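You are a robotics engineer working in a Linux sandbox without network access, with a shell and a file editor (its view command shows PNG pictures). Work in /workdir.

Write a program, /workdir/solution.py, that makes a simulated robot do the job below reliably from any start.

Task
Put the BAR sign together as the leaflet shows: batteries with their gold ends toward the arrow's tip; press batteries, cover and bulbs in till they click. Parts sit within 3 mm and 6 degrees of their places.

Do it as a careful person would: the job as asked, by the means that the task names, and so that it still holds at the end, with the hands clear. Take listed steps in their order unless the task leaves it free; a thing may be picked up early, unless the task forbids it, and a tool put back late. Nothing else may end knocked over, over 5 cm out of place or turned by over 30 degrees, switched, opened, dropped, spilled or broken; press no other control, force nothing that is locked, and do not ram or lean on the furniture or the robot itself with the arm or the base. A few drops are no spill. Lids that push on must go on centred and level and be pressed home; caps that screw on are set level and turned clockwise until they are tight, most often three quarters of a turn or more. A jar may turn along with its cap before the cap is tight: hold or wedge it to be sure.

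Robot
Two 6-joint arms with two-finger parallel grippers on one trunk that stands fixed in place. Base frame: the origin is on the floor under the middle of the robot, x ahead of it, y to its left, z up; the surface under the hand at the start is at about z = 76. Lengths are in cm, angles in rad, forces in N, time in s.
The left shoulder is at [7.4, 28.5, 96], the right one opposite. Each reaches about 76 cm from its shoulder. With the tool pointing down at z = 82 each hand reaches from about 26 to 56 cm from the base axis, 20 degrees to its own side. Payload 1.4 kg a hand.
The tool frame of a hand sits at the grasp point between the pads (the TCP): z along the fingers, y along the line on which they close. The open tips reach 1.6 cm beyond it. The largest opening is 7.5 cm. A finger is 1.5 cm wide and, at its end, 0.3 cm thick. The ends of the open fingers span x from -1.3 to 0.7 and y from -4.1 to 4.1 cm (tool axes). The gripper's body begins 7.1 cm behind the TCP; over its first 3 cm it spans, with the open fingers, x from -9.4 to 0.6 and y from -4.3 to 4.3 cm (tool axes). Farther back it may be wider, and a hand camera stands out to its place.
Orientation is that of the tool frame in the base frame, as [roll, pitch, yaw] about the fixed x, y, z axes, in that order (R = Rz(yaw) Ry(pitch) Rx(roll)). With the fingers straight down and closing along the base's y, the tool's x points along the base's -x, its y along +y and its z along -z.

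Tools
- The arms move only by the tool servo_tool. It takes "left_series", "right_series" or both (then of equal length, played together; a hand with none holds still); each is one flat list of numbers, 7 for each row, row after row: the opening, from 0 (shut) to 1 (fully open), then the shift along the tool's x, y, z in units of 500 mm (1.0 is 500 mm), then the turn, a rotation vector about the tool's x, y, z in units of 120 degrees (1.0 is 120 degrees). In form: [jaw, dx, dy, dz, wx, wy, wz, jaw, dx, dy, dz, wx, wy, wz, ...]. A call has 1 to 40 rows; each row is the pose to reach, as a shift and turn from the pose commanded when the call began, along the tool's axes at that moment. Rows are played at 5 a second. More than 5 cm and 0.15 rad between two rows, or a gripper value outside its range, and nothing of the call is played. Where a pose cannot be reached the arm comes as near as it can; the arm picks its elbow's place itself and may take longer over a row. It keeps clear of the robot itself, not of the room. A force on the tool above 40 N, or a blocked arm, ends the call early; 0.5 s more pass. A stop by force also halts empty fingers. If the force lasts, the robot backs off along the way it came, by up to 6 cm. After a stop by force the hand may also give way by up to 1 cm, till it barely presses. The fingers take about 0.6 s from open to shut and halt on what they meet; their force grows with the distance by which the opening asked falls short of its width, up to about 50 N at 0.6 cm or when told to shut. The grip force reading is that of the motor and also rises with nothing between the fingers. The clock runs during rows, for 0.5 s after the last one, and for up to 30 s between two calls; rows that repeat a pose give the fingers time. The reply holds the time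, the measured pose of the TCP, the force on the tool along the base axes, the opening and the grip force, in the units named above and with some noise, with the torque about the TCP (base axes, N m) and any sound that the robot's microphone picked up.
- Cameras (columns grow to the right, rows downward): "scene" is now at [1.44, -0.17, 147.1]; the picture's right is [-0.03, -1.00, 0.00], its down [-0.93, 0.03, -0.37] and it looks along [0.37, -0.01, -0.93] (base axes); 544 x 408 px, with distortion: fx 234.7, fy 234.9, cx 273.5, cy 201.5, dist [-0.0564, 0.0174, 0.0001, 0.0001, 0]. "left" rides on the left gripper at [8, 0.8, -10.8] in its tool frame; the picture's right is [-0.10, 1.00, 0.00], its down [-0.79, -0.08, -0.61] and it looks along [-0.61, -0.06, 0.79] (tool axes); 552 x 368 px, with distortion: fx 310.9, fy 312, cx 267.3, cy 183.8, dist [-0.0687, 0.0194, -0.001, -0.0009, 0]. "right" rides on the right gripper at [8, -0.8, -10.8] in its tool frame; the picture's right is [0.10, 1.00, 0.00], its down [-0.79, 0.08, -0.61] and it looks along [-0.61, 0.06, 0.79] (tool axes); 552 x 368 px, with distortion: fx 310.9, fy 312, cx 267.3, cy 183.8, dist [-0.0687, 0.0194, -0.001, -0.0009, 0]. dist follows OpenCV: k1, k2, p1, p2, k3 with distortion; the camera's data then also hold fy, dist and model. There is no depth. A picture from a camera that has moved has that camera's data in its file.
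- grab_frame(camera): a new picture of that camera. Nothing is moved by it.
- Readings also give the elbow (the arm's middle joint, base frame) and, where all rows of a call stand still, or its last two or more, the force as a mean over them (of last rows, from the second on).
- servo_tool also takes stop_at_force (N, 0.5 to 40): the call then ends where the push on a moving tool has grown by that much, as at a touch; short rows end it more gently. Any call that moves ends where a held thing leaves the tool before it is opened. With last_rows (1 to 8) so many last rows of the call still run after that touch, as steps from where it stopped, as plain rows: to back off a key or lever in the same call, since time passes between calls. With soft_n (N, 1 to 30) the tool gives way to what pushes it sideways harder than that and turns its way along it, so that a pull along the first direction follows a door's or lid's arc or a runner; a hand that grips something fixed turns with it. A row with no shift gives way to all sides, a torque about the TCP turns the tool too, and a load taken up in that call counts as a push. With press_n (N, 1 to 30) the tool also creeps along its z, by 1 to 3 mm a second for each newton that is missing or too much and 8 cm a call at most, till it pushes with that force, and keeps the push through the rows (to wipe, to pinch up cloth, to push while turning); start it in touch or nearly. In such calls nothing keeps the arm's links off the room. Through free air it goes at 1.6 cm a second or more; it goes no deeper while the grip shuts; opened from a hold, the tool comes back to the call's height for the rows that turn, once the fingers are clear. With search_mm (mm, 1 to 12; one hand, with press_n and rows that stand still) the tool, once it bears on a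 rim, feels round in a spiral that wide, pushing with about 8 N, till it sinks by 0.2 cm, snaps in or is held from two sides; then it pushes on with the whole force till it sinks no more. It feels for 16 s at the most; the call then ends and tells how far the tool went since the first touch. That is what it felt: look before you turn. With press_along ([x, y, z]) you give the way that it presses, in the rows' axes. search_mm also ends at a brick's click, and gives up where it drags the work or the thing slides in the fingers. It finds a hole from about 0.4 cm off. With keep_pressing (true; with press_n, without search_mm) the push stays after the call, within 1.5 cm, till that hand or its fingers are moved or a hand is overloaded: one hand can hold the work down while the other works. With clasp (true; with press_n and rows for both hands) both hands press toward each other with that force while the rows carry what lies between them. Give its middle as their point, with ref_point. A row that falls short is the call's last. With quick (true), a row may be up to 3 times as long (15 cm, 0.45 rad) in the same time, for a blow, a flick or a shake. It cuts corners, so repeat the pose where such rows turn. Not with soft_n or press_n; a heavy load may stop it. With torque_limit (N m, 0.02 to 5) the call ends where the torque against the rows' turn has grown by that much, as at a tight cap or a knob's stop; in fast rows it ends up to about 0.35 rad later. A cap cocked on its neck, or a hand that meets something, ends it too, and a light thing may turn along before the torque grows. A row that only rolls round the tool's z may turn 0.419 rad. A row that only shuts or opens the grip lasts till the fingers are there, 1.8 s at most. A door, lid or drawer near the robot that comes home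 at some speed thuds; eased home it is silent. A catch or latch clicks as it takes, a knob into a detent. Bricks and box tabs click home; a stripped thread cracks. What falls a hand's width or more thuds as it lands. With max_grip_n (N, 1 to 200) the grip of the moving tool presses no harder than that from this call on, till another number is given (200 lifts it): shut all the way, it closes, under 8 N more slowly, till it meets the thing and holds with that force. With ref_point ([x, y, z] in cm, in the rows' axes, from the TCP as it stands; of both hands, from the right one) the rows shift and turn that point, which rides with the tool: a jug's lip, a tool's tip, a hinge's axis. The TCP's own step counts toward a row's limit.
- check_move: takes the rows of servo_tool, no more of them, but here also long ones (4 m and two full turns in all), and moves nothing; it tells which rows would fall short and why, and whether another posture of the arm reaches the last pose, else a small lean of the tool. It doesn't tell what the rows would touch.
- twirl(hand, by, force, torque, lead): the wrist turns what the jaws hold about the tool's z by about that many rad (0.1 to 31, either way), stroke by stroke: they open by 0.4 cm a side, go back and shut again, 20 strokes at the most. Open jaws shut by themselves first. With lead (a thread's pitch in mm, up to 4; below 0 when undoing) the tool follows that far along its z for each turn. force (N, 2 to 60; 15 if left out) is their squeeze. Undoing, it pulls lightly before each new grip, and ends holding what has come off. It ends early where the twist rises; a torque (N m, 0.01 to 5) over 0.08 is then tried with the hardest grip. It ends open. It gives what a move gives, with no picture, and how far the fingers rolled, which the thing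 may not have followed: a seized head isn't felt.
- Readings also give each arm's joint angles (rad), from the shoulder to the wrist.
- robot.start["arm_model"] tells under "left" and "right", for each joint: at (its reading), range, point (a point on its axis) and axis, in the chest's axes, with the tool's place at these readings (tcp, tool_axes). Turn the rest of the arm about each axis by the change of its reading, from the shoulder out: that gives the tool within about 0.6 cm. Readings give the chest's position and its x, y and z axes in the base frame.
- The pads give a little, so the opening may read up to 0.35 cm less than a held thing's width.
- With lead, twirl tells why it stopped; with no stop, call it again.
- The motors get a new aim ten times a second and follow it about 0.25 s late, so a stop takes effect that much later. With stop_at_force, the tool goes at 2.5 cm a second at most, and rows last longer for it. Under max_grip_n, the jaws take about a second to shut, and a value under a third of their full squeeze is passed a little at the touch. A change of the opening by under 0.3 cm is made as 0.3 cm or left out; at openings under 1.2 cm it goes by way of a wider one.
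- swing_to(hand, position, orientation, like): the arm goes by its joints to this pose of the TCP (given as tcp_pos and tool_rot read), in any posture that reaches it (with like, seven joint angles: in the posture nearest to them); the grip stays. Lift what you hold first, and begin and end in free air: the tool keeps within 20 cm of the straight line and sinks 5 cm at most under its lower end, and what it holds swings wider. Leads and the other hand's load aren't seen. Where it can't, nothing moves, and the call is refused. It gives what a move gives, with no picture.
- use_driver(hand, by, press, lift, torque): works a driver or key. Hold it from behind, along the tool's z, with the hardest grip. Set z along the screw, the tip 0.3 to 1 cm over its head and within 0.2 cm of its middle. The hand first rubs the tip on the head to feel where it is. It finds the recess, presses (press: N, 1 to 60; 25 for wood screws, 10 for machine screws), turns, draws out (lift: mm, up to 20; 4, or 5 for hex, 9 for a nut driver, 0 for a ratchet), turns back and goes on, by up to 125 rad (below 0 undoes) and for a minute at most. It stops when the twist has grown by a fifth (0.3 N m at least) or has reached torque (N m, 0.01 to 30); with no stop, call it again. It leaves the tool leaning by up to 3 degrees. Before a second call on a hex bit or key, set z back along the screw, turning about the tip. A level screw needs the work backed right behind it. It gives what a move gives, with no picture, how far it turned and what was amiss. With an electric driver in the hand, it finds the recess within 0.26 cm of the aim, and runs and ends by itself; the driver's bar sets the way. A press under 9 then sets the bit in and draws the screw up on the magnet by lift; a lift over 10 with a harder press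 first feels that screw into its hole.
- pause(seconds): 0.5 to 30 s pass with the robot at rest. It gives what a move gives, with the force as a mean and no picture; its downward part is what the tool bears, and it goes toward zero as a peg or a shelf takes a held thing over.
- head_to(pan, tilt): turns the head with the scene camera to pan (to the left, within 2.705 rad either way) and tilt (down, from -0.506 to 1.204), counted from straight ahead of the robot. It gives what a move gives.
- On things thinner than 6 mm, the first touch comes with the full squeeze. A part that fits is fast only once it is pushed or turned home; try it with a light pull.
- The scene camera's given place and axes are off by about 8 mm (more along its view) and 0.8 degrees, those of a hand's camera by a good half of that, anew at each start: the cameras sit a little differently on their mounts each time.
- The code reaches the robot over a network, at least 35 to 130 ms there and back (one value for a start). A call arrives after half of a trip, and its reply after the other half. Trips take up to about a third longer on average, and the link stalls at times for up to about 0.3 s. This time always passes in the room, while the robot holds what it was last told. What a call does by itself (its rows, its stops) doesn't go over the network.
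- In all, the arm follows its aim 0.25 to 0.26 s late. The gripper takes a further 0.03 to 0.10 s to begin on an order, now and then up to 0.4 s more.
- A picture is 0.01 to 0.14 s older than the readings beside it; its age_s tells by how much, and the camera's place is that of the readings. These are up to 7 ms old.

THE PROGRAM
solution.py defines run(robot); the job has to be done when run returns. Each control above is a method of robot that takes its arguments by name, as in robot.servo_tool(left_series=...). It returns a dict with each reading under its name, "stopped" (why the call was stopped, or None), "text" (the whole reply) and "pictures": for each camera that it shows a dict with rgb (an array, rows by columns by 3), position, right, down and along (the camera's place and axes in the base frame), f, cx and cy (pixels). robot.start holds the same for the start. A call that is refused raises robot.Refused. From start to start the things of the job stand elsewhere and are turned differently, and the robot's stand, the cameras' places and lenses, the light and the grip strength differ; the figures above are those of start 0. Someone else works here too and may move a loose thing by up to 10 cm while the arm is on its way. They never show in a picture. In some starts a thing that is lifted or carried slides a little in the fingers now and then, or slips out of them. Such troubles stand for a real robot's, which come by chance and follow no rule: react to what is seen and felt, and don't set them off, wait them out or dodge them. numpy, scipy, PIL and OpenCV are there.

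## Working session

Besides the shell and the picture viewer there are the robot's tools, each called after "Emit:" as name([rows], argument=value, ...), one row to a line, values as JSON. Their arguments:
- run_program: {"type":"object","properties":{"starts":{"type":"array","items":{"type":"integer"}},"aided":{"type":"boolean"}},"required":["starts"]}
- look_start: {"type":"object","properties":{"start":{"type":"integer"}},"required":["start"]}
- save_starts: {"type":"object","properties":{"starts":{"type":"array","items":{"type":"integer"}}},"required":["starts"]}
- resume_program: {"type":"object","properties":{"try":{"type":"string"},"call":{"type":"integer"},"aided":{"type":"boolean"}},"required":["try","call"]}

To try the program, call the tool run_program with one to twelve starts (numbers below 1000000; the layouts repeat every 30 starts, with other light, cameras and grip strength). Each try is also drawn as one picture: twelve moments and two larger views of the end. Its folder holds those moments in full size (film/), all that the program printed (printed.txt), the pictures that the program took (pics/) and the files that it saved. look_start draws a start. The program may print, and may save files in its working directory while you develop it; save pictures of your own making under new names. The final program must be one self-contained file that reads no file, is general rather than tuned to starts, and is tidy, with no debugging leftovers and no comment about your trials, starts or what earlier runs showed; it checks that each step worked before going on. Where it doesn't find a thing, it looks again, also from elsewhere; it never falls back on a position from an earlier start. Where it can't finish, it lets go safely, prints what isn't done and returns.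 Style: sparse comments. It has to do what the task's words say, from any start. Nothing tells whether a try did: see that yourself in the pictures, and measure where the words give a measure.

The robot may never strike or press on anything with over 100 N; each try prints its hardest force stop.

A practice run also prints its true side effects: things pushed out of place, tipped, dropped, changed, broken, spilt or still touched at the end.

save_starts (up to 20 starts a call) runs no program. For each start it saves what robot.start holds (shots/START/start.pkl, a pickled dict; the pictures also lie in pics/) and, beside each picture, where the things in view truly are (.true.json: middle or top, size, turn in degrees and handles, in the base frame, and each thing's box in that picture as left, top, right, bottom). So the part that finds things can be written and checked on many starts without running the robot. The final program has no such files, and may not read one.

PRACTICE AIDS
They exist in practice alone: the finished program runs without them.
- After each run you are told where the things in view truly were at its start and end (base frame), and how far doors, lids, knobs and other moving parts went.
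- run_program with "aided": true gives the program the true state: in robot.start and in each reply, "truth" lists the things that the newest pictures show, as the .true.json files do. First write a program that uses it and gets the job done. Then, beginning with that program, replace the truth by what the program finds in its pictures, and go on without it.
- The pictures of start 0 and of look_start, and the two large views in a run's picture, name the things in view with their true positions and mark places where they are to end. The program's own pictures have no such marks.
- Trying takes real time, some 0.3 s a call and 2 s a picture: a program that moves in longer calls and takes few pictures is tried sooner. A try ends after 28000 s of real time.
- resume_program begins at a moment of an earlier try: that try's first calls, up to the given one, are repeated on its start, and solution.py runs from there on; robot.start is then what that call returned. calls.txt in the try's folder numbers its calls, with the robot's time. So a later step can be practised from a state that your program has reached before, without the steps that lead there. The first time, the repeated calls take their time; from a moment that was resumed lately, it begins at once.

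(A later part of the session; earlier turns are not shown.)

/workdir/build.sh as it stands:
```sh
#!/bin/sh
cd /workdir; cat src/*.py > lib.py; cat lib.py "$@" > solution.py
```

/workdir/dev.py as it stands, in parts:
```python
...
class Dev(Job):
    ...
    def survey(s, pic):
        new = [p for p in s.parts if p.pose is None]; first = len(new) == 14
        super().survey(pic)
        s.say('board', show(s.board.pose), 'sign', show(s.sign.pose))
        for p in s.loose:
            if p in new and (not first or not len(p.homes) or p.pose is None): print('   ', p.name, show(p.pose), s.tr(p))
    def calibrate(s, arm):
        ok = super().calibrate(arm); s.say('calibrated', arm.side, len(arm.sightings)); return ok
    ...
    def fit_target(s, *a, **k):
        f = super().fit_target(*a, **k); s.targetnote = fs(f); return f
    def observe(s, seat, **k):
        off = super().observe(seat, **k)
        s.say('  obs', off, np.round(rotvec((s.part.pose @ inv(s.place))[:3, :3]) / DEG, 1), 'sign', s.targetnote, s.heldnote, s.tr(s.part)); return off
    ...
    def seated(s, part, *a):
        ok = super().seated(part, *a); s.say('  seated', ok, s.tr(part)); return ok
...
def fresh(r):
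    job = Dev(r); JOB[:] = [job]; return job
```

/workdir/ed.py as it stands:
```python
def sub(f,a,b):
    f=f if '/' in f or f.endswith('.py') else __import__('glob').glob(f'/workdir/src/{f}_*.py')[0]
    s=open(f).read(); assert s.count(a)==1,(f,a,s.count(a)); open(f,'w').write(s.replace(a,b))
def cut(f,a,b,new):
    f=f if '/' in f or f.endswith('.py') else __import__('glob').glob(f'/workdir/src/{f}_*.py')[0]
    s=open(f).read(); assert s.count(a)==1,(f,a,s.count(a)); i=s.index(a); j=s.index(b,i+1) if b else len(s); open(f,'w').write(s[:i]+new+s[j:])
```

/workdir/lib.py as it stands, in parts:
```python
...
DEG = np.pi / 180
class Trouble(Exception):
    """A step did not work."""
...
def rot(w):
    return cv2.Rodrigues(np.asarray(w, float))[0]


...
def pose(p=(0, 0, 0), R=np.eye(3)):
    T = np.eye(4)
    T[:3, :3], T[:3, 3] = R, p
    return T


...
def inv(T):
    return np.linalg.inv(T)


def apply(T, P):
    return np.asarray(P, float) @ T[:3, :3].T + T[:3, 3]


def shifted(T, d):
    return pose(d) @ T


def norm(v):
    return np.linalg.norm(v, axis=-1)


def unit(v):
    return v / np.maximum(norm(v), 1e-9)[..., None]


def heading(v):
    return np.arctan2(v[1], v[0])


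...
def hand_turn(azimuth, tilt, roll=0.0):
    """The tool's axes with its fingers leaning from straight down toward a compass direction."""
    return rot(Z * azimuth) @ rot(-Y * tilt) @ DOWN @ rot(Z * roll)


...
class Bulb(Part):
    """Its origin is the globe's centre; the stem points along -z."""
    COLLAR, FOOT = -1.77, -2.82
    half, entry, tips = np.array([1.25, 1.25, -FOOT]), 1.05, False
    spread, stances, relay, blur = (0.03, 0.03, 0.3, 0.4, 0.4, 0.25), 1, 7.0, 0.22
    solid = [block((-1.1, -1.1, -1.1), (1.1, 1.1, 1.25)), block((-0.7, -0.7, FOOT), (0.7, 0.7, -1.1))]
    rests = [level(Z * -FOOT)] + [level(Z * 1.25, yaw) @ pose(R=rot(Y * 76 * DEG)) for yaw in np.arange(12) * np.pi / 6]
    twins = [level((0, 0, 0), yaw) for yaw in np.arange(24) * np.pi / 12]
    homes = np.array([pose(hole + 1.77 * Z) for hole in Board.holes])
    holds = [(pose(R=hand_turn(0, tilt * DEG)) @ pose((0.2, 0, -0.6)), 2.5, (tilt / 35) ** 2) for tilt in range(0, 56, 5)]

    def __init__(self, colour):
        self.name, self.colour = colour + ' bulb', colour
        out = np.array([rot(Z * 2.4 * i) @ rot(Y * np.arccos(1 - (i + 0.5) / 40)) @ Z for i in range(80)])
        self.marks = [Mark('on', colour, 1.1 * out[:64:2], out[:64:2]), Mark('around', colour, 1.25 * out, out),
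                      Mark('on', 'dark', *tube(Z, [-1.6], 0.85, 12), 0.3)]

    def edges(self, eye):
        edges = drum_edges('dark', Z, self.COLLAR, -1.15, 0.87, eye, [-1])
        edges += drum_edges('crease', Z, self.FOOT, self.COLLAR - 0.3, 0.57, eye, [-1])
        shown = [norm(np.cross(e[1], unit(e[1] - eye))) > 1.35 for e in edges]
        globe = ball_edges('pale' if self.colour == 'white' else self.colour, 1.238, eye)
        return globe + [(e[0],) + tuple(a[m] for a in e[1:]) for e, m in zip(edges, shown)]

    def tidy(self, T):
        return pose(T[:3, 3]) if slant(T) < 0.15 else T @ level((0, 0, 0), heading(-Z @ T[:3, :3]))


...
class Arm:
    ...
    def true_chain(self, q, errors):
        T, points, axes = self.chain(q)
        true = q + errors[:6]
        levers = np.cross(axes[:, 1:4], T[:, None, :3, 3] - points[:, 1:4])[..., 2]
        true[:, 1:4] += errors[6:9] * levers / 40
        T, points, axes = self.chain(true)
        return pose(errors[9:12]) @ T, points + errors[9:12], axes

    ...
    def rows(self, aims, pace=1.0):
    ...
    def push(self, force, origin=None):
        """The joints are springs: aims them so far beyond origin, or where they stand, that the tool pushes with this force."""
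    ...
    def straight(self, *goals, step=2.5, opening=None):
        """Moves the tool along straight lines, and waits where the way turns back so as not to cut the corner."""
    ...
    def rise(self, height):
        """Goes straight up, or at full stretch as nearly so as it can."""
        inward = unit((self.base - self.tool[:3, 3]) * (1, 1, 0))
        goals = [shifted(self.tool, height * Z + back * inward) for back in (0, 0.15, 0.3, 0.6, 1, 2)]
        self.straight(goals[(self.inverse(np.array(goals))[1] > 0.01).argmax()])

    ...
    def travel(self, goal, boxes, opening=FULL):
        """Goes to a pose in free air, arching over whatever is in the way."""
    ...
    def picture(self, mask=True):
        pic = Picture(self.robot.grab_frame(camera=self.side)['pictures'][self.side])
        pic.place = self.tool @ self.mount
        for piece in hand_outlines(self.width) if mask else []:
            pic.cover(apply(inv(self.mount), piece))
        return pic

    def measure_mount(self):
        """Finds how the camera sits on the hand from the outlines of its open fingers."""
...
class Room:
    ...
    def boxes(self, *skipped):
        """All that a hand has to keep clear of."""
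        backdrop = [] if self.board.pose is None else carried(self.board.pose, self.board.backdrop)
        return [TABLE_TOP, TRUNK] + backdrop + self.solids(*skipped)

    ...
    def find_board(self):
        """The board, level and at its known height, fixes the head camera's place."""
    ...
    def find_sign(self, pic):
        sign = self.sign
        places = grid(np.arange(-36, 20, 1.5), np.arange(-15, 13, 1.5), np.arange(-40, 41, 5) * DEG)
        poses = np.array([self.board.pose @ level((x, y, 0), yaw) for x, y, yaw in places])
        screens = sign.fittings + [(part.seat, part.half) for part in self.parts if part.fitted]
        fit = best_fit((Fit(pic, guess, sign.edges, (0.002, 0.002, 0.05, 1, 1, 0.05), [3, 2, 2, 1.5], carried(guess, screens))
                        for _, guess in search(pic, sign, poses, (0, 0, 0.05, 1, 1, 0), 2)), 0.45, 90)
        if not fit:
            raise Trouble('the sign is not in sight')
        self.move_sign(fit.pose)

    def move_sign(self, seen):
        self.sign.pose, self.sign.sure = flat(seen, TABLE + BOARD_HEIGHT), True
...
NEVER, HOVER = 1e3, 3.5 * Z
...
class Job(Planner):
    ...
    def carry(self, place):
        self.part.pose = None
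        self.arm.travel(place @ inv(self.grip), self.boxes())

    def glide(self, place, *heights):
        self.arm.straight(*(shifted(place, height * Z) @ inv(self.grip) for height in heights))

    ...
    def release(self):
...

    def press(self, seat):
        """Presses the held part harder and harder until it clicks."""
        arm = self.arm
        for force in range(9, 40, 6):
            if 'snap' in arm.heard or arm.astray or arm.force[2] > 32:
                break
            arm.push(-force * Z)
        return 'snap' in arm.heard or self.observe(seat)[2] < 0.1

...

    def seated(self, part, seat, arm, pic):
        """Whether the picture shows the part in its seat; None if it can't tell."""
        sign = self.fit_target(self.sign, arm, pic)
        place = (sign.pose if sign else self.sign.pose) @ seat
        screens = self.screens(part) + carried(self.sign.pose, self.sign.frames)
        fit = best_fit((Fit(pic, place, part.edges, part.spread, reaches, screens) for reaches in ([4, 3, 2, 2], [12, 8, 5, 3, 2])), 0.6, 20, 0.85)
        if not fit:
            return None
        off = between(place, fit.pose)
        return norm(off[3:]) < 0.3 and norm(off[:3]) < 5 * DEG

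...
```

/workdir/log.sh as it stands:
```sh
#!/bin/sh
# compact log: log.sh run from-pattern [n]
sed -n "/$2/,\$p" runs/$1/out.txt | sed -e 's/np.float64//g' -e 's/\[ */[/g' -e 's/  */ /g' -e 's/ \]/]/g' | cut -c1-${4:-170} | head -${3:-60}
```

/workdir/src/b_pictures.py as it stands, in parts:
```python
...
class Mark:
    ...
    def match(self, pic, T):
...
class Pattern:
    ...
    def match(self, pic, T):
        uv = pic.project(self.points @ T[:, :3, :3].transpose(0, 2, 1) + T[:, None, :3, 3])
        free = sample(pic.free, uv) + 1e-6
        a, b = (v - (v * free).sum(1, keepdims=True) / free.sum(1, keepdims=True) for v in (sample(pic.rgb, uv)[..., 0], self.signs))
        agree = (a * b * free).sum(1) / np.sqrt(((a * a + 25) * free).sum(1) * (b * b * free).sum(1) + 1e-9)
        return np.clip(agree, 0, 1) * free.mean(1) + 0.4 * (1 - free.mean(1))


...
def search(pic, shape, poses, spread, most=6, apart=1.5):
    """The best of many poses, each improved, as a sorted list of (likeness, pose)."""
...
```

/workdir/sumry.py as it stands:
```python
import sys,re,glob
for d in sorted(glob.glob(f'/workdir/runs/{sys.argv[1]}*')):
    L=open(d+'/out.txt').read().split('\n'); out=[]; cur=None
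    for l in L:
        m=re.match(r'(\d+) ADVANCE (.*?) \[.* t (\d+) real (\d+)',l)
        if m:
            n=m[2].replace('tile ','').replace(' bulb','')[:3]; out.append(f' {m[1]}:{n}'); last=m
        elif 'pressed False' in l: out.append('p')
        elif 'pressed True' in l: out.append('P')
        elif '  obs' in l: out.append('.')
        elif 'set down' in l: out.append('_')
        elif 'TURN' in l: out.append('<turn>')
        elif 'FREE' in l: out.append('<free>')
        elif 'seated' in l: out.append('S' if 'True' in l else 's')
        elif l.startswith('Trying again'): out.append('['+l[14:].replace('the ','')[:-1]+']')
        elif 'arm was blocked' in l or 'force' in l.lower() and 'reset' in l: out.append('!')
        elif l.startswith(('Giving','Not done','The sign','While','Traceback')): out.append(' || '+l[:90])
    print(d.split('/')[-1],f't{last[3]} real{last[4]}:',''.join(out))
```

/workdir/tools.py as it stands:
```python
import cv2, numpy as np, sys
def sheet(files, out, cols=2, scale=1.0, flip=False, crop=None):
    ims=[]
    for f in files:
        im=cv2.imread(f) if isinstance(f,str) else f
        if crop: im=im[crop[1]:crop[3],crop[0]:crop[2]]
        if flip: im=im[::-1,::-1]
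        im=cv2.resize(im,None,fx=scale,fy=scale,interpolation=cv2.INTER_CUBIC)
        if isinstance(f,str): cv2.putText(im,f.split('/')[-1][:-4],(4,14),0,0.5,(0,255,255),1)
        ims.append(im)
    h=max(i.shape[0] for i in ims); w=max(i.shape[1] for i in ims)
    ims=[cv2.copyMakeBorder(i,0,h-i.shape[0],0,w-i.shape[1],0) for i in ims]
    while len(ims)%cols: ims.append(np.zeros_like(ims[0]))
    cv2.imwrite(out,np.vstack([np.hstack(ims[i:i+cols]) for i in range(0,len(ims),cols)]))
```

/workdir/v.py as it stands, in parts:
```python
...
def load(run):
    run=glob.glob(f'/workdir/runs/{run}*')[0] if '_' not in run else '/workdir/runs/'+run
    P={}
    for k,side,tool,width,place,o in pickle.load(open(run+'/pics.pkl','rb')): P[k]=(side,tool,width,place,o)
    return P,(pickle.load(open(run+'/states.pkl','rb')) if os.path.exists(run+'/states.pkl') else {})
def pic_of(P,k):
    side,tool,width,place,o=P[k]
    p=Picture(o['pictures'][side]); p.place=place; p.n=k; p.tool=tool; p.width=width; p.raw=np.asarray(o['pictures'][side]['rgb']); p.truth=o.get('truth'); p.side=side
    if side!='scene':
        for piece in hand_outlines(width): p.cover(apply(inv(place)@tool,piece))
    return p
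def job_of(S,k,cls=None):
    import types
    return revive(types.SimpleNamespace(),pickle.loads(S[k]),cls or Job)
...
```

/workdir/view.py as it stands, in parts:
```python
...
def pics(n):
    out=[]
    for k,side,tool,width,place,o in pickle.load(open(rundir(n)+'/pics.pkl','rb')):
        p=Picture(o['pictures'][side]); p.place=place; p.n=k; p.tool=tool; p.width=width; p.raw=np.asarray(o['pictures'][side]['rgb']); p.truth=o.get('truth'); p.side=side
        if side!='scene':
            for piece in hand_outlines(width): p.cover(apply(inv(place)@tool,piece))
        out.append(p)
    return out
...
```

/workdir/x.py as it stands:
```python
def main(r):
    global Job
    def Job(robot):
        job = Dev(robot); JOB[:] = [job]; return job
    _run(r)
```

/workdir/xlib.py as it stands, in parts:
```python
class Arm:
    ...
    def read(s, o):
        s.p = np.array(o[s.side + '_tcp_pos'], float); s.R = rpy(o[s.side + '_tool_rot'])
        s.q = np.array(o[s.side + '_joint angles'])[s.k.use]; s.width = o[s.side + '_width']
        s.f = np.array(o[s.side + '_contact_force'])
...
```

```bash
cd /workdir && cat > calls.py <<'E'
import pickle,sys,glob
run=sys.argv[1]
L={n:(name,kw,o) for n,name,kw,o in pickle.load(open(f'runs/{run}/log.pkl','rb'))}
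for k in range(int(sys.argv[2]),int(sys.argv[3])+1):
    name,kw,o=L[k]
    if name=='grab_frame': continue
    s='left' if 'left_series' in kw or kw.get('hand')=='left' else 'right'
    print(k,name[:5],s[0],len(kw.get(s+'_series',[]))//7,o.get('t'),o.get(s+'_tcp_pos'),'F',o.get(s+'_contact_force'),'w',o.get(s+'_width'),o['stopped'] or '',o.get('heard') or '')
E
python3 calls.py 023_start8 279 285;  python3 calls.py 023_start8 313 316; python3 calls.py 023_start5 299 304; python3 - <<'E'
import pickle
for run,ks in (('023_start8',(280,283,315)),('023_start5',(300,303))):
  for k,side,tool,width,place,o in pickle.load(open(f'/workdir/runs/{run}/pics.pkl','rb')):
    if k in ks: print(k,[t for t in o['truth'] if t['name']=='white globe bulb' and t['centre'][1]>-5])
E
```

```text
279 servo l 3 533.9 [65.59, 10.1, 83.37] F [-1.9, 0.6, 0.1] w 2.38  
281 servo l 4 535.7 [65.85, 10.31, 82.46] F [-4.0, 1.4, 0.3] w 2.35  
282 servo l 6 537.5 [65.78, 10.3, 81.65] F [9.3, -4.0, 2.4] w 2.35  
284 servo l 4 539.4 [65.68, 10.34, 84.39] F [-1.4, 0.0, -1.8] w 2.35  
285 servo l 19 544.1 [34.98, 5.54, 80.87] F [1.1, 0.2, 0.7] w 2.35  
313 servo l 4 589.8 [65.98, 10.03, 82.49] F [-3.3, 1.8, 0.8] w 2.35  
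314 servo l 6 591.6 [65.92, 9.96, 81.51] F [-1.4, 0.7, 3.4] w 2.35  
316 servo l 4 593.5 [65.76, 10.01, 84.3] F [-1.2, 0.5, -0.8] w 2.35  
299 servo l 3 561.2 [65.27, 10.0, 84.3] F [2.8, -0.6, -0.2] w 2.3  
301 servo l 4 563.0 [65.65, 10.64, 82.81] F [-0.6, -0.8, 0.2] w 2.3  
302 servo l 5 564.5 [65.55, 10.63, 81.96] F [1.1, -2.0, 2.8] w 2.34  
304 servo l 4 566.4 [65.61, 10.63, 85.26] F [-4.0, 0.7, 0.7] w 2.3  
280 [{'name': 'white globe bulb', 'centre': [65.8, 10.3, 83.0], 'size': [2.5, 2.5, 4.1], 'yaw': -135.0, 'tilt': 2, 'foot_top_z': [80.9, 85.0]}]
283 [{'name': 'white globe bulb', 'centre': [66.0, 10.2, 81.3], 'size': [2.5, 2.5, 4.1], 'yaw': -135.0, 'tilt': 1, 'foot_top_z': [79.2, 83.4]}]
315 [{'name': 'white globe bulb', 'centre': [65.9, 10.2, 81.3], 'size': [2.5, 2.5, 4.1], 'yaw': -135.0, 'tilt': 1, 'foot_top_z': [79.3, 83.4]}]
300 [{'name': 'white globe bulb', 'centre': [65.7, 9.8, 83.6], 'size': [2.5, 2.5, 4.1], 'yaw': -103.0, 'tilt': 2, 'foot_top_z': [81.5, 85.7]}]
303 [{'name': 'white globe bulb', 'centre': [65.9, 10.1, 81.3], 'size': [2.5, 2.5, 4.1], 'yaw': -103.0, 'tilt': 1, 'foot_top_z': [79.2, 83.4]}]
```

```bash
cd /workdir && for r in 019_start0 019_start2 019_start12 020_start0 020_start2; do echo "== $r $(grep -c snap runs/$r/out.txt)"; ./log.sh $r 'ADVANCE white' 400 200 | grep "ADVANCE\|obs\|snap\|pressed" | sed -e 's/ \[[^]]*\] sign.*w2/ w2/' -e 's/ t [0-9]* real.*//' | grep -v "obs \[[^]]* [1-9]\.[0-9]*\]" | tr '\n' ';' | cut -c1-1500; echo; done
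```

```text
== 019_start0 11
238 ADVANCE white bulb [0. 5.];254 ADVANCE white bulb [0. 5.];267 obs [0.12 0.14 0.61] w2.35 T[61.0, 15.0, 81.9] y-59 t2; 269 servo l 6 [60.63 15.44 82.21] F [-0.7 0.8 14.5] w 2.35 snap;270 pressed True;274 ADVANCE white bulb [10.2 0.];291 obs [-0.02 0.14 0.61] w2.35 T[56.0, 4.8, 81.9] y1 t2; 293 servo r 7 [55.54 4.26 81.75] F [-3.5 -1.2 15.4] w 2.35 snap;294 pressed True;298 ADVANCE white bulb [0. -5.];313 ADVANCE white bulb [0. -5.];326 obs [0.14 1.02 -0.74] w2.38 T[51.0, 15.0, 81.6] y-58 t1; 328 servo l 5 [50.67 15.19 82.27] F [-2.5 0.1 13.3] w 2.38 snap;329 pressed True;333 ADVANCE yellow bulb [9.6 6.];351 ADVANCE yellow bulb [9.6 6.];366 obs [0.05 0.06 0.95] w2.35 T[61.9, 5.5, 82.2] y-148 t1;380 ADVANCE yellow bulb [9.6 6.];392 obs [-0. 0.3 0.93] w2.35 T[62.1, 5.5, 82.2] y-133 t2;394 obs [0.01 0.07 0.74] w2.35 T[61.9, 5.5, 82.0] y-132 t1;396 obs [0.13 0.1 0.86] w2.35 T[61.9, 5.4, 82.1] y-133 t1;400 obs [0.11 0.1 0.87] w2.35 T[61.9, 5.4, 82.1] y-133 t1;402 obs [-0.07 0.09 0.92] w2.35 T[61.9, 5.6, 82.2] y-132 t2;404 obs [0.1 0.25 0.71] w2.35 T[62.0, 5.4, 82.0] y-133 t3; 406 servo l 7 [61.63 5.86 82.06] F [-1. 1. 15.3] w 2.35 snap;407 pressed True;411 ADVANCE yellow bulb [-8.5 5.];435 ADVANCE yellow bulb [-8.5 5.];447 obs [-0.02 0.24 0.77] w2.38 T[61.0, 23.6, 82.1] y-164 t2;451 obs [0.06 0.25 0.77] w2.38 T[61.0, 23.5, 82.1] y-164 t1;453 obs [0.02 -0.06 0.98] w2.38 T[60.7, 23.5, 82.3] y-164 t1;455 obs [-0.14 0.09 0.98] w2.38 T[60.9, 23.7, 82.3] y-164 t1;459 obs [-0.02 0.28 0

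== 019_start2 10
226 ADVANCE white bulb [0. 5.];243 ADVANCE white bulb [0. 5.];257 ADVANCE white bulb [0. 5.];271 obs [0.04 0.22 0.52] w2.37 T[61.0, 15.1, 81.8] y0 t2; 273 servo l 6 [60.62 15.95 81.32] F [-6. 0.9 14.1] w 2.37 snap;274 pressed True;278 ADVANCE white bulb [10.2 0.];298 obs [-0.09 0.24 0.57] w2.34 T[56.1, 4.9, 81.8] y13 t4; 300 servo r 7 [55.27 5.03 82.08] F [1.4 0.7 16.4] w 2.34 snap;301 pressed True;305 ADVANCE white bulb [0. -5.];321 ADVANCE white bulb [0. -5.];335 obs [0.08 0.15 0.54] w2.34 T[51.1, 14.9, 81.8] y-44 t3; 337 servo l 5 [50.88 15.33 82.11] F [-0.1 1.4 13.8] w 2.34 snap;338 pressed True;342 ADVANCE yellow bulb [9.6 6.];360 obs [-0.13 0.21 0.59] w2.34 T[62.0, 5.4, 81.9] y-45 t0; 362 servo r 8 [60.94 5.04 81.98] F [-3.3 -1.4 13.5] w 2.34 snap;363 pressed True;367 ADVANCE yellow bulb [-8.5 5.];392 ADVANCE yellow bulb [-8.5 5.];405 ADVANCE yellow bulb [-8.5 5.];418 obs [0. 0.16 0.49] w2.34 T[61.0, 23.5, 81.8] y-32 t2; 420 servo l 6 [60.37 23.92 81.72] F [-0.3 -1.1 15.3] w 2.34 snap;421 pressed True;425 ADVANCE yellow bulb [15. 0.];446 obs [-0.14 0.26 0.25] w2.34 T[56.0, 0.0, 81.6] y-121 t1; 448 servo r 6 [55.35 0.01 82.27] F [-3.6 -3.1 14.8] w 2.37 snap;449 pressed True;453 ADVANCE yellow bulb [9.6 -6.];466 obs [0.15 -0.48 0.91] w2.37 T[49.1, 4.9, 82.4] y17 t1;468 obs [-0.16 0.1 0.75] w2.37 T[49.6, 5.2, 82.3] y16 t1;472 obs [-0.23 0.18 0.7] w2.37 T[49.6, 5.3, 82.3] y17 t0;477 pressed False;481 ADVANCE yellow bulb [-8.5 -5.];497 ADVANCE yellow bulb [-8.5 -5.];511 obs 

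== 019_start12 4
226 ADVANCE white bulb [0. 5.];244 ADVANCE white bulb [0. 5.];257 obs [0.12 0.13 0.33] w2.36 T[66.0, 20.0, 81.6] y-77 t1; 259 servo l 7 [65.53 19.77 81.96] F [1.2 0. 14.7] w 2.36 snap;260 pressed True;264 ADVANCE white bulb [10.2 0.];280 ADVANCE white bulb [10.2 0.];287 ADVANCE white bulb [10.2 0.];291 ADVANCE white bulb [10.2 0.];295 ADVANCE white bulb [10.2 0.];299 ADVANCE white bulb [10.2 0.];303 ADVANCE white bulb [10.2 0.];307 ADVANCE white bulb [10.2 0.];311 ADVANCE white bulb [10.2 0.];315 ADVANCE white bulb [10.2 0.];

== 020_start0 0

== 020_start2 0
```

```bash
cd /workdir && cat > obs.py <<'E'
import sys,re,glob
for d in sorted(glob.glob(f'/workdir/runs/{sys.argv[1]}*')):
    out=[]
    for l in open(d+'/out.txt'):
        m=re.match(r'(\d+) ADVANCE (.*?) \[',l)
        if m: name=m[1]+':'+m[2].replace('tile ','').replace(' bulb','')[:3]; first=True
        m=re.search(r'obs \[(.*?)\] \[(.*?)\] sign (\S+) held (\S+)',l)
        if m and (len(sys.argv)<3 or re.search(sys.argv[2],name)):
            if first: out.append('\n '+name); first=False
            o=[round(float(v)*10) if i<2 else round(float(v)*10,1) for i,v in enumerate(m[1].split())]
            out.append(f" ({o[0]},{o[1]},{o[2]}){'s?'*(m[3]=='nofit')}{'h?'*(m[4]=='nofit')}")
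        m=re.search(r'F \[(.*?)\].*snap',l)
        if m and (len(sys.argv)<3 or re.search(sys.argv[2],name)): out.append(f' snap{float(m[1].split()[2]):.0f}')
    print(d.split('/')[-1],''.join(out))
E
python3 obs.py 023
```

```text
023_start5 
 31:bat (0,1,42.8) (0,-1,17.1) (0,-1,4.3) snap8
 55:bat (-2,1,42.6) (0,1,17.4) (0,1,3.9) snap8
 96:cov (-4,3,43.2) (0,-1,22.2) (0,1,1.3) snap15
 158:B (-2,0,34.5) (-3,1,7.2) (0,0,-0.1)
 192:A (-4,-1,32.8) (-1,1,11.2) (0,0,-0.3)
 226:R (-1,3,31.0) (-1,0,5.2) (-1,0,0.2)
 288:whi (0,5,38.2) (-2,-4,23.5)
 314:whi (12,9,42.6) (-1,-2,9.0)s? (-14,-6,7.0)
023_start8 
 51:bat (3,-7,35.8) (-6,8,11.7) (2,-4,10.7) (-1,0,16.3) (0,1,3.6) snap16
 78:bat (-3,2,43.1) (0,0,19.0) (0,1,4.3) snap15
 121:cov (-4,0,43.7) (0,1,19.0) (0,0,1.5) snap16
 164:B (-4,2,34.7) (-1,1,11.2) (-1,0,0.2)
 199:A (-3,-2,34.0) (-2,2,10.7) (1,0,-0.7)
 233:R (-4,2,33.5) (-1,0,10.3) (-2,0,0.9)
 269:whi (-1,0,40.1) (-1,0,17.4)
 294:whi (1,-2,40.9) (-1,0,15.5)s? (2,-1,8.5)s? (0,0,17.5)s?
 340:whi (0,-1,40.6) (0,1,17.1)s?
```

```bash
cd /workdir && ./log.sh 023_start8 '^51 ADVANCE' 16 200 | grep obs; python3 calls.py 023_start8 58 70; cat > t25.py <<'E'
from v import *
P,S=load('023_start8'); ks=[k for k in S if 60<=k<=72]
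for k,n in zip(ks,ks[1:]):
    j=job_of(S,k); a=j.arm; j2=job_of(S,n)
    if a: print(k,'read',a.read[:3,3],'cmd',a.command[:3,3],'tool',a.tool[:3,3],'place',j2.place[:3,3],np.round(a.q,3).tolist(),np.round(a.aim-a.q,3).tolist(),a.way)
E
python3 t25.py
```

```text
60 obs [0.26 -0.67 3.58] [0.7 1.3 0.1] sign 125/0.96 held 24/0.89 d[-0.02 -0.02 0.02] [0. -0.3 -0.2] w1.29 T[62.7, 22.6, 83.7] y-90 t13
62 obs [-0.57 0.77 1.17] [0.3 0.8 0.8] sign 102/0.93 held 25/0.93 d[0.02 -0. -0.02] [0. 0. -0.1] w1.29 T[61.9, 24.0, 81.2] y-90 t14
65 obs [0.18 -0.4 1.07] [-0.7 -0.7 -0.7] sign 90/0.98 held 15/0.75 d[-0. -0. -0.02] [-0. 0.1 0.3] w1.29 T[62.6, 22.9, 81.1] y-91 t15
68 obs [-0.09 -0.01 1.63] [0.1 0.6 0.2] sign 134/0.98 held 26/0.96 d[-0.01 0. 0.02] [0. 0.3 -0.2] w1.29 T[62.3, 23.2, 81.7] y-90 t14
71 obs [0. 0.14 0.36] [0. -0.3 -0.] sign 69/0.97 held 17/0.94 d[-0.02 0.01 0.01] [-0. -0.2 -0.] w1.29 T[62.4, 23.4, 80.4] y-90 t15
58 servo l 40 118.0 [60.15, 21.99, 86.44] F [-0.2, 0.6, -0.8] w 1.29  
59 servo l 5 119.6 [62.27, 23.3, 84.56] F [-14.1, 1.2, -1.5] w 1.29  
61 servo l 3 121.1 [61.75, 24.01, 81.83] F [5.8, -1.3, 0.3] w 1.29  
63 servo l 7 123.4 [62.37, 22.83, 81.74] F [3.0, 0.1, 1.8] w 1.29  
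64 servo l 5 125.0 [62.33, 22.77, 81.55] F [3.7, 0.2, 5.9] w 1.29  
66 servo l 3 126.4 [61.96, 22.83, 82.44] F [-0.8, 1.1, -2.3] w 1.29  
67 servo l 6 128.2 [62.12, 23.51, 82.33] F [0.6, -0.2, -0.6] w 1.29  
69 servo l 4 129.8 [62.03, 23.52, 81.27] F [-3.6, 0.9, 0.5] w 1.29  
70 servo l 5 131.4 [62.21, 23.46, 80.9] F [-1.1, 0.0, 2.9] w 1.29  
60 read [62.27 23.3  84.56] cmd [62.39 23.33 84.61] tool [60.7  23.45 84.97] place [60.78 24.05 80.16] [0.051, 1.187, 0.53, 1.227, 1.606, 1.624] [-0.001, -0.013, 0.026, -0.022, -0.003, 0.004] [-1.  1.  1. -1. -1.  1.]
62 read [61.75 24.01 81.83] cmd [61.89 24.05 82.36] tool [60.19 24.18 82.27] place [61.1  23.32 79.88] [0.035, 1.126, 0.761, 1.055, 1.593, 1.611] [-0.003, -0.014, 0.009, -0.008, -0.007, -0.005] [-1.  1.  1. -1. -1. -1.]
65 read [62.33 22.77 81.55] cmd [60.62 23.09 78.83] tool [60.8  23.31 82.  ] place [60.98 23.6  79.75] [0.053, 1.146, 0.739, 1.035, 1.582, 1.608] [0.002, 0.042, 0.007, 0.036, 0.022, -0.006] [ 1.  1.  1. -1. -1. -1.]
68 read [62.12 23.51 82.33] cmd [62.15 23.76 81.91] tool [60.55 23.64 82.77] place [60.98 23.56 79.93] [0.045, 1.147, 0.699, 1.091, 1.6, 1.616] [-0.004, 0.003, 0.01, -0.012, 0.003, 0.003] [-1.  1.  1. -1.  1.  1.]
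```

```bash
cd /workdir && cat > x2.py <<'E'
def main(r):
    job = fresh(r)
    for arm in job.arms: arm.measure_mount()
    pic = job.find_board(); job.find_sign(pic); job.survey(pic)
    arm = job.arms[0]; job.calibrate(arm); print('play', arm.errors[12])
    p = apply(job.sign.pose, (0, 0, 8)); az = heading(p - arm.base); T = pose(p, hand_turn(az, 35 * DEG)); tang = rot(Z * az) @ Y
    arm.travel(T, job.boxes())
    def look():
        f = job.fit_target(job.sign, arm, arm.picture())
        true = job.sign.pose @ inv(f.pose) @ arm.tool
        raw = arm.true_chain(arm.q[None], arm.errors)[0][0]
        return (true - raw)[:3, 3] @ tang * 10, (true - T)[:3, 3] @ tang * 10
    for step in (2.5, 0.5, 0.15):
        out = []
        for y in (1, 0, -1, 0, 1, 0.7, 0.4, 0.1, 0.4, 0.1, 0, -0.1, 0, 0.1):
            arm.straight(shifted(T, y * tang), step=step)
            a, b = look(); out.append(f'{y}:{a:+.1f}/{b - 10 * y:+.1f}')
        print(step, ' '.join(out))
    out = []
    for z in (1, 0, -1, 0, 2, -1, 0):
        arm.straight(shifted(T, 0.1 * tang + z * Z)); a, b = look(); out.append(f'z{z}:{a:+.1f}/{b - 1:+.1f}')
    print(' '.join(out)); out = []
    for y in (-12, 8, -12, 8):
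        arm.travel(shifted(T, y * tang - 12 * rot(Z * az) @ X), job.boxes()); arm.travel(T, job.boxes()); a, b = look(); out.append(f'from{y}:{a:+.1f}/{b:+.1f}')
    print(' '.join(out))
E
./build.sh dev.py x2.py
```

```text
(no output)
```

Emit:
run_program(starts=[8,5])

```text
start 8: the program ran to its end; ended at 127 s after 128 calls; force stops 0; side effects: none; picture: runs/024_start8/film.png
truly, at the start (base frame, cm): cream letter tile middle [71.5, -25.9, 78.2], turned 61.0 degrees; yellow letter tile middle [62.3, -30.5, 78.2], turned -82.0 degrees; teal letter tile middle [65.2, -49.8, 78.0], turned 27.0 degrees; yellow globe bulb middle [48.9, -26.5, 79.9], turned -90.0 degrees; yellow globe bulb middle [54.7, -26.5, 79.9], turned -90.0 degrees; white globe bulb middle [48.9, -38.5, 79.9], turned -90.0 degrees; white globe bulb middle [54.7, -38.5, 79.9], turned -90.0 degrees; yellow globe bulb middle [54.7, -32.5, 79.9], turned -90.0 degrees; yellow globe bulb middle [54.7, -44.5, 79.9], turned -90.0 degrees; white globe bulb middle [48.9, -44.5, 79.9], turned -90.0 degrees; yellow globe bulb middle [48.9, -32.5, 79.9], turned -90.0 degrees; battery middle [43.4, 12.4, 77.3], turned -154.0 degrees; battery middle [39.7, 21.7, 76.7], turned 122.0 degrees; battery cover middle [76.4, -44.4, 78.0], turned 85.0 degrees; blunt pencil middle [47.5, -70.1, 76.4], turned -91.0 degrees; blunt pencil middle [49.7, -70.1, 76.4], turned -90.0 degrees
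truly, at the end (base frame, cm): cream letter tile middle [71.5, -25.9, 78.2], turned 61.0 degrees; yellow letter tile middle [62.3, -30.5, 78.2], turned -82.0 degrees; teal letter tile middle [65.2, -49.8, 78.0], turned 27.0 degrees; yellow globe bulb middle [48.9, -26.5, 79.9], turned -90.0 degrees; yellow globe bulb middle [54.7, -26.5, 79.9], turned -90.0 degrees; white globe bulb middle [48.9, -38.5, 79.9], turned -90.0 degrees; white globe bulb middle [54.7, -38.5, 79.9], turned -90.0 degrees; yellow globe bulb middle [54.7, -32.5, 79.9], turned -90.0 degrees; yellow globe bulb middle [54.7, -44.5, 79.9], turned -90.0 degrees; white globe bulb middle [48.9, -44.5, 79.9], turned -90.0 degrees; yellow globe bulb middle [48.9, -32.5, 79.9], turned -90.0 degrees; battery middle [43.4, 12.4, 77.3], turned -154.0 degrees; battery middle [39.7, 21.7, 76.7], turned 122.0 degrees; battery cover middle [76.4, -44.4, 78.0], turned 85.0 degrees; arrow sign middle [61.0, 9.9, 78.8], turned -90.0 degrees; green project board middle [60.5, -10.5, 77.5], turned -90.0 degrees

start 5: the program ran to its end; ended at 128 s after 129 calls; force stops 0; side effects: none; picture: runs/024_start5/film.png
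truly, at the start (base frame, cm): cream letter tile middle [71.3, -33.0, 78.2], turned -177.0 degrees; yellow letter tile middle [62.3, -27.9, 78.2], turned 156.0 degrees; teal letter tile middle [61.7, -45.0, 78.2], turned -90.0 degrees; yellow globe bulb middle [48.9, -26.5, 79.9], turned -90.0 degrees; yellow globe bulb middle [54.7, -26.5, 79.9], turned -90.0 degrees; white globe bulb middle [48.9, -38.5, 79.9], turned -90.0 degrees; white globe bulb middle [54.7, -38.5, 79.9], turned -90.0 degrees; yellow globe bulb middle [54.7, -32.5, 79.9], turned -90.0 degrees; yellow globe bulb middle [54.7, -44.5, 79.9], turned -90.0 degrees; white globe bulb middle [48.9, -44.5, 79.9], turned -90.0 degrees; yellow globe bulb middle [48.9, -32.5, 79.9], turned -90.0 degrees; battery middle [48.7, 12.0, 77.9], turned -90.0 degrees; battery middle [43.3, 17.5, 76.7], turned 85.0 degrees; battery cover middle [70.1, -49.5, 78.1], turned -4.0 degrees; arrow sign middle [61.0, 9.9, 78.8], turned -90.0 degrees; green project board middle [60.5, -10.5, 77.5], turned -90.0 degrees
truly, at the end (base frame, cm): cream letter tile middle [71.3, -33.0, 78.2], turned -177.0 degrees; yellow letter tile middle [62.3, -27.9, 78.2], turned 156.0 degrees; teal letter tile middle [61.7, -45.0, 78.2], turned -90.0 degrees; yellow globe bulb middle [48.9, -26.5, 79.9], turned -90.0 degrees; yellow globe bulb middle [54.7, -26.5, 79.9], turned -90.0 degrees; white globe bulb middle [48.9, -38.5, 79.9], turned -90.0 degrees; white globe bulb middle [54.7, -38.5, 79.9], turned -90.0 degrees; yellow globe bulb middle [54.7, -32.5, 79.9], turned -90.0 degrees; yellow globe bulb middle [54.7, -44.5, 79.9], turned -90.0 degrees; white globe bulb middle [48.9, -44.5, 79.9], turned -90.0 degrees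; yellow globe bulb middle [48.9, -32.5, 79.9], turned -90.0 degrees; battery middle [48.7, 12.0, 77.9], turned -90.0 degrees; battery middle [43.3, 17.5, 76.7], turned 85.0 degrees; battery cover middle [70.1, -49.5, 78.1], turned -4.0 degrees; arrow sign middle [61.0, 9.9, 78.8], turned -90.0 degrees; green project board middle [60.5, -10.5, 77.5], turned -90.0 degrees
```

```bash
cd /workdir && tail -n 6 runs/024*/out.txt
```

```text
==> runs/024_start5/out.txt <==
play 0.0007958824437799368
2.5 1:-1.4/+0.2 0:+1.2/+0.9 -1:+0.8/-0.8 0:-1.6/-0.9 1:-1.3/+0.5 0.7:+1.3/+1.4 0.4:+0.9/-1.1 0.1:+1.1/+0.4 0.4:-1.7/-1.9 0.1:+1.2/+0.4 0:+1.4/+0.3 -0.1:+1.2/+0.8 0:+1.1/-0.2 0.1:-2.0/-0.9
0.5 1:-1.7/-0.1 0:+1.4/-0.3 -1:+1.7/+0.8 0:-1.9/+0.6 1:-1.5/+0.1 0.7:+1.3/+0.1 0.4:+1.2/+0.2 0.1:+0.9/-0.1 0.4:-2.1/+0.4 0.1:+1.4/+1.0 0:+1.5/-1.2 -0.1:+1.0/+0.4 0:-1.4/-0.5 0.1:-2.0/+0.0
0.15 1:-1.5/+0.3 0:+1.3/+0.8 -1:+1.4/+0.6 0:-1.6/-0.6 1:-1.5/-0.1 0.7:+1.5/+1.3 0.4:+1.3/+0.7 0.1:+1.1/+0.3 0.4:-1.9/+0.3 0.1:+1.1/+0.6 0:+1.1/+0.3 -0.1:+1.5/+1.2 0:+1.6/+0.1 0.1:-1.6/-0.8
z1:-1.8/-0.2 z0:-1.6/-0.5 z-1:-1.5/-0.1 z0:-1.8/+0.6 z2:+1.1/+0.1 z-1:+1.2/-0.0 z0:+1.1/-0.3
from-12:-1.0/+4.9 from8:+0.8/-1.7 from-12:-1.5/+0.4 from8:+1.0/-0.4

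==> runs/024_start8/out.txt <==
play 0.0004339734828934343
2.5 1:-0.7/+1.3 0:+1.8/+1.9 -1:+1.1/-0.6 0:-1.3/-0.5 1:-0.8/+0.7 0.7:+1.9/+1.5 0.4:+1.5/+0.1 0.1:+1.7/-0.3 0.4:-1.5/-1.8 0.1:+1.7/+1.7 0:+1.9/-0.1 -0.1:+1.8/-0.4 0:-0.9/-1.6 0.1:-1.2/+0.8
0.5 1:-0.9/+0.2 0:+1.6/+0.9 -1:+1.5/+0.6 0:-1.1/-0.6 1:-1.0/+0.1 0.7:+2.0/+1.1 0.4:+1.8/+0.3 0.1:+1.4/+0.4 0.4:-1.4/-1.3 0.1:+1.8/+2.4 0:+1.5/+0.6 -0.1:+1.4/+1.0 0:+1.6/-0.4 0.1:-1.2/-1.1
0.15 1:+0.7/+0.1 0:+1.8/+0.7 -1:+1.5/+0.9 0:-1.1/-0.6 1:-1.0/-0.7 0.7:+2.0/+0.9 0.4:+1.6/+2.2 0.1:+1.6/+0.1 0.4:-1.2/-0.2 0.1:+1.8/+1.7 0:+1.8/+0.5 -0.1:+1.6/+1.1 0:+0.9/-0.1 0.1:-1.2/-0.6
z1:-1.2/+0.3 z0:-0.7/+0.6 z-1:-0.6/+0.7 z0:+1.8/+1.3 z2:+1.5/-1.6 z-1:-1.1/-1.2 z0:-1.3/-0.9
from-12:-0.5/+1.1 from8:+1.4/+0.3 from-12:-0.6/+0.7 from8:+1.7/-0.3
```

```bash
cd /workdir && cat > t26.py <<'E'
from v import *
for run in sys.argv[1:]:
    P,S=load(run); L={n:(name,kw,o) for n,name,kw,o in pickle.load(open(f'runs/{run}/log.pkl','rb'))}
    M={}; big=[]
    for k in sorted(P):
        side,tool,width,place,o=P[k]
        if side=='scene': continue
        j=max(n for n in L if n<k and L[n][0]!='grab_frame'); r=L[j][2]
        read=pose(r[side+'_tcp_pos'],Rotation.from_euler('xyz',r[side+'_tool_rot']).as_matrix())
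        c=apply(inv(read),o['pictures'][side]['position']); M.setdefault(side,[]).append((k,c,len(L[j][1].get(side+'_series',[]))//7,read))
    for side,m in M.items():
        med=np.median([c for _,c,_,_ in m],0); d=np.array([norm(c-med) for _,c,_,_ in m])
        print(run,side,len(d),'pctl',np.percentile(d,[50,90,99,100]),[(k,n,np.round(R[:3,:3]@(c-med),2).tolist()) for (k,c,n,R),e in zip(m,d) if e>.1][:12])
E
python3 t26.py 023_start8 023_start5 024_start5
```

```text
Traceback (most recent call last):
  File "/workdir/t26.py", line 8, in <module>
    j=max(n for n in L if n<k and L[n][0]!='grab_frame'); r=L[j][2]
ValueError: max() iterable argument is empty
```

```bash
cd /workdir && sed -i "s/if side=='scene': continue/if side=='scene' or k<6: continue/" t26.py && python3 t26.py 023_start8 023_start5 024_start5
```

```text
023_start8 left 111 pctl [0.06 0.13 0.16 0.16] [(13, 15, [-0.0, -0.1, -0.01]), (45, 37, [0.0, -0.15, -0.03]), (51, 4, [0.0, -0.16, -0.0]), (60, 5, [-0.11, -0.03, -0.03]), (62, 3, [-0.12, -0.03, -0.06]), (65, 5, [-0.09, -0.05, -0.06]), (68, 6, [-0.1, -0.04, -0.05]), (71, 5, [-0.15, -0.02, -0.05]), (78, 4, [-0.1, -0.05, -0.06]), (81, 15, [0.0, -0.15, -0.02]), (85, 3, [-0.0, -0.14, -0.01]), (90, 3, [-0.1, -0.04, -0.03])]
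023_start8 right 33 pctl [0.04 0.08 0.14 0.15] [(30, 6, [-0.04, -0.1, 0.03]), (103, 27, [0.07, -0.05, 0.08]), (225, 3, [0.11, 0.03, 0.1])]
023_start5 left 80 pctl [0.05 0.16 0.24 0.27] [(14, 15, [-0.03, 0.12, 0.0]), (34, 22, [-0.01, 0.08, 0.07]), (38, 23, [0.01, 0.16, 0.03]), (42, 3, [-0.02, 0.15, 0.03]), (44, 10, [0.02, 0.22, -0.05]), (46, 3, [-0.01, 0.15, -0.0]), (49, 5, [-0.02, 0.17, -0.0]), (55, 4, [-0.04, 0.14, -0.01]), (57, 11, [0.01, 0.17, 0.03]), (61, 3, [-0.01, 0.12, 0.04]), (64, 7, [0.11, 0.03, 0.05]), (66, 3, [0.15, 0.03, 0.05])]
023_start5 right 39 pctl [0.04 0.09 0.13 0.13] [(90, 34, [-0.0, 0.12, 0.02]), (124, 27, [0.09, -0.04, 0.02]), (150, 3, [0.06, -0.09, 0.08])]
024_start5 left 59 pctl [0.03 0.05 0.11 0.13] [(14, 15, [-0.04, 0.12, -0.02])]
```

```bash
cd /workdir && cat > t27.py <<'E'
from v import *
for run in sys.argv[1:]:
    P,S=load(run); txt=open(f'runs/{run}/out.txt').read()
    import re
    ks=[int(m) for m in re.findall(r'(?m)^(\d+) +obs',txt)]; rows=[]; prev=-9
    for k in ks:
        j=job_of(S,k); a=j.arm; p=pic_of(P,k); f=j.fit_target(j.sign,a,p)
        G=[t for t in p.truth if t['name']=='arrow sign']
        if not f or a.side!='left': continue
        if not rows: ref=f.pose
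        true=ref@inv(f.pose)@a.tool; raw=a.true_chain(a.q[None],a.errors)[0][0]
        az=heading(raw[:3,3]-a.base); d=rot(-Z*az)@(true-raw)[:3,3]*10
        rows.append(f"{k}{'*' if k-prev>7 else ''} e{a.q[2]:.2f} w{a.way[0]:+.0f} F{a.force[2]:.0f} ({d[0]:.0f},{d[1]:.0f},{d[2]:.0f})"); prev=k
    print(run,' | '.join(rows))
E
python3 t27.py 023_start8 023_start5
```

```text
023_start8 60* e0.53 w-1 F-2 (0,-2,0) | 62 e0.76 w-1 F0 (-4,5,3) | 65 e0.74 w+1 F6 (-3,6,4) | 68 e0.70 w-1 F-1 (-3,2,3) | 71 e0.76 w-1 F3 (-3,4,4) | 88* e0.87 w-1 F0 (-4,5,3) | 90 e0.93 w-1 F1 (-4,5,3) | 93 e0.95 w+1 F5 (-3,7,4) | 130* e0.87 w-1 F0 (-5,4,3) | 132 e0.90 w-1 F1 (-4,5,3) | 135 e0.94 w+1 F2 (-3,8,4) | 173* e0.86 w-1 F0 (-5,4,3) | 175 e0.92 w+1 F2 (-5,7,3) | 178 e0.96 w-1 F5 (-3,5,4) | 208* e0.73 w-1 F-0 (-4,2,2) | 210 e0.83 w-1 F0 (-6,4,4) | 213 e0.81 w-1 F6 (-4,5,5) | 242* e0.82 w-1 F0 (-7,4,3) | 244 e0.87 w+1 F0 (-6,7,4) | 247 e0.89 w+1 F5 (-5,7,5) | 278* e0.81 w-1 F-0 (-4,4,4) | 280 e0.86 w+1 F0 (-5,7,5) | 304* e0.76 w-1 F0 (-5,2,4) | 306 e0.83 w-1 F0 (-5,4,5) | 309 e0.95 w-1 F5 (-4,4,7) | 312 e0.88 w+1 F1 (-5,7,5) | 352* e0.80 w-1 F-0 (-3,3,5) | 354 e0.86 w-1 F3 (-5,4,5)
023_start5 44* e0.65 w-1 F-1 (0,-2,0) | 46 e0.76 w-1 F1 (0,-4,-0) | 49 e0.79 w-1 F3 (1,-5,0) | 64* e0.71 w-1 F-1 (1,-4,-0) | 66 e0.80 w+1 F1 (1,-1,-0) | 69 e0.84 w+1 F5 (2,-2,1) | 105* e0.94 w-1 F-0 (1,-3,-1) | 107 e0.94 w+1 F1 (1,-1,-1) | 110 e1.01 w-1 F2 (1,-4,-0) | 167* e0.92 w-1 F1 (0,-4,-1) | 169 e1.01 w-1 F0 (-0,-3,-1) | 172 e0.98 w-1 F4 (1,-2,-0) | 201* e0.78 w-1 F-1 (-0,-4,-1) | 203 e0.87 w-1 F0 (-1,-3,-1) | 206 e0.88 w+1 F4 (-0,-1,-0) | 235* e0.73 w-1 F0 (-1,-3,-2) | 237 e1.08 w+1 F2 (-3,-1,-2) | 240 e1.06 w+1 F4 (-2,-1,-0) | 298* e0.56 w-1 F-0 (1,-1,-3) | 300 e0.62 w+1 F-0 (-0,-1,-2) | 324* e0.27 w-1 F0 (7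,6,-3) | 326 e0.72 w+1 F-0 (-1,-2,-2) | 329 e0.85 w-1 F5 (0,-3,0)
```

```bash
cd /workdir && python3 - <<'E'
from ed import *
sub('h','''            if not fit:
                raise Trouble(f'the {part.name} is not seen in the hand')
            self.anchor = inv(tool) @ fit.pose if fit.slip > 0.4 else self.anchor
        self.grip, self.width, part.pose = inv(tool) @ fit.pose, arm.width, fit.pose
''','''            if fit and fit.slip > 0.4:
                self.anchor = inv(tool) @ fit.pose
        if fit:
            self.grip, self.width = inv(tool) @ fit.pose, arm.width
        part.pose = tool @ self.grip
''')
cut('h','    def press(self, seat):','    def seated(self','''    def line_up(self, seat, aside):
        """Brings the held part to just over its seat, looking after each move."""
        for _ in range(4):
            rough = norm((self.part.pose - self.place)[:2, 3]) > 0.6
            self.glide(shifted(self.place, aside), self.part.entry + 1.6, self.part.entry + (1.3 if rough else 0.6))
            if norm((self.observe(seat) - aside)[:2]) < 0.27 and not rough:
                break

    def press(self, seat):
        """Presses the held part harder and harder until it clicks. With no click, a light pull tells whether it holds."""
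        arm = self.arm
        for force in range(9, 40, 6):
            if 'snap' in arm.heard or arm.astray or arm.force[2] > 32:
                break
            arm.push(-force * Z)
        if 'snap' in arm.heard:
            return True
        arm.rise(1.2)
        return self.observe(seat)[2] < 0.2

    def insert(self, seat):
        """Lowers the held part into its seat. The camera judges distance least well, so further tries vary that."""
        arm, part = self.arm, self.part
        self.carry(shifted(self.sign.pose @ seat, HOVER))
        self.observe(seat, tracking=False)
        arm.heard = ''
        for attempt, vary in enumerate(part.blur * np.array([0, 0, -1, 1, 0, -1.7, 1.7, 0])):
            aside = vary * unit((part.pose - arm.tool @ arm.mount)[:3, 3] * (1, 1, 0))
            self.line_up(seat, aside)
            self.glide(shifted(self.place, aside), part.entry + 0.35, part.entry + 0.05, part.entry - 0.3)
            arm.push(-4 * Z, arm.aim)
            inside = self.observe(seat)[2] < part.entry - 0.28 + 0.03 * attempt
            if 'snap' in arm.heard or inside and (not part.clicks or self.press(seat)):
                return self.release()
            arm.rise(part.entry + 1.6 + (self.place - part.pose)[2, 3])
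        self.shunned += (self.place @ inv(self.grip),)
        raise Trouble(f'the {part.name} does not go in')

''')
sub('d',"(0.03, 0.03, 0.3, 0.4, 0.4, 0.25), 1, 7.0, 0.22","(0.03, 0.03, 0.3, 0.4, 0.4, 0.25), 1, 7.0, 0.12")
E
./build.sh dev.py x.py && timeout 500 python3 p1.py 14 8 5 2>&1 | tail -40 | cut -c1-150
```

```text
8 baty:L14>15(10) baty:L0>9(7) covr:R52(28)_L25>25(4) tilB:R50w10(12)_L30>30(4) tilA:R30(12)_L30>30(6) tilR:R58w-15(21)_L35>35(8) whib:R15(15)_L40>40(
5 baty:L20>25(11) baty:L0>9(8) covr:R52(16)_L25>25(4) tilB:NONE tilA:R30(12)_L30>30(6) tilR:R30(14)_L35>35(8) whib:R15(15)_L40>40(7) whib:R40>40(7) wh
```

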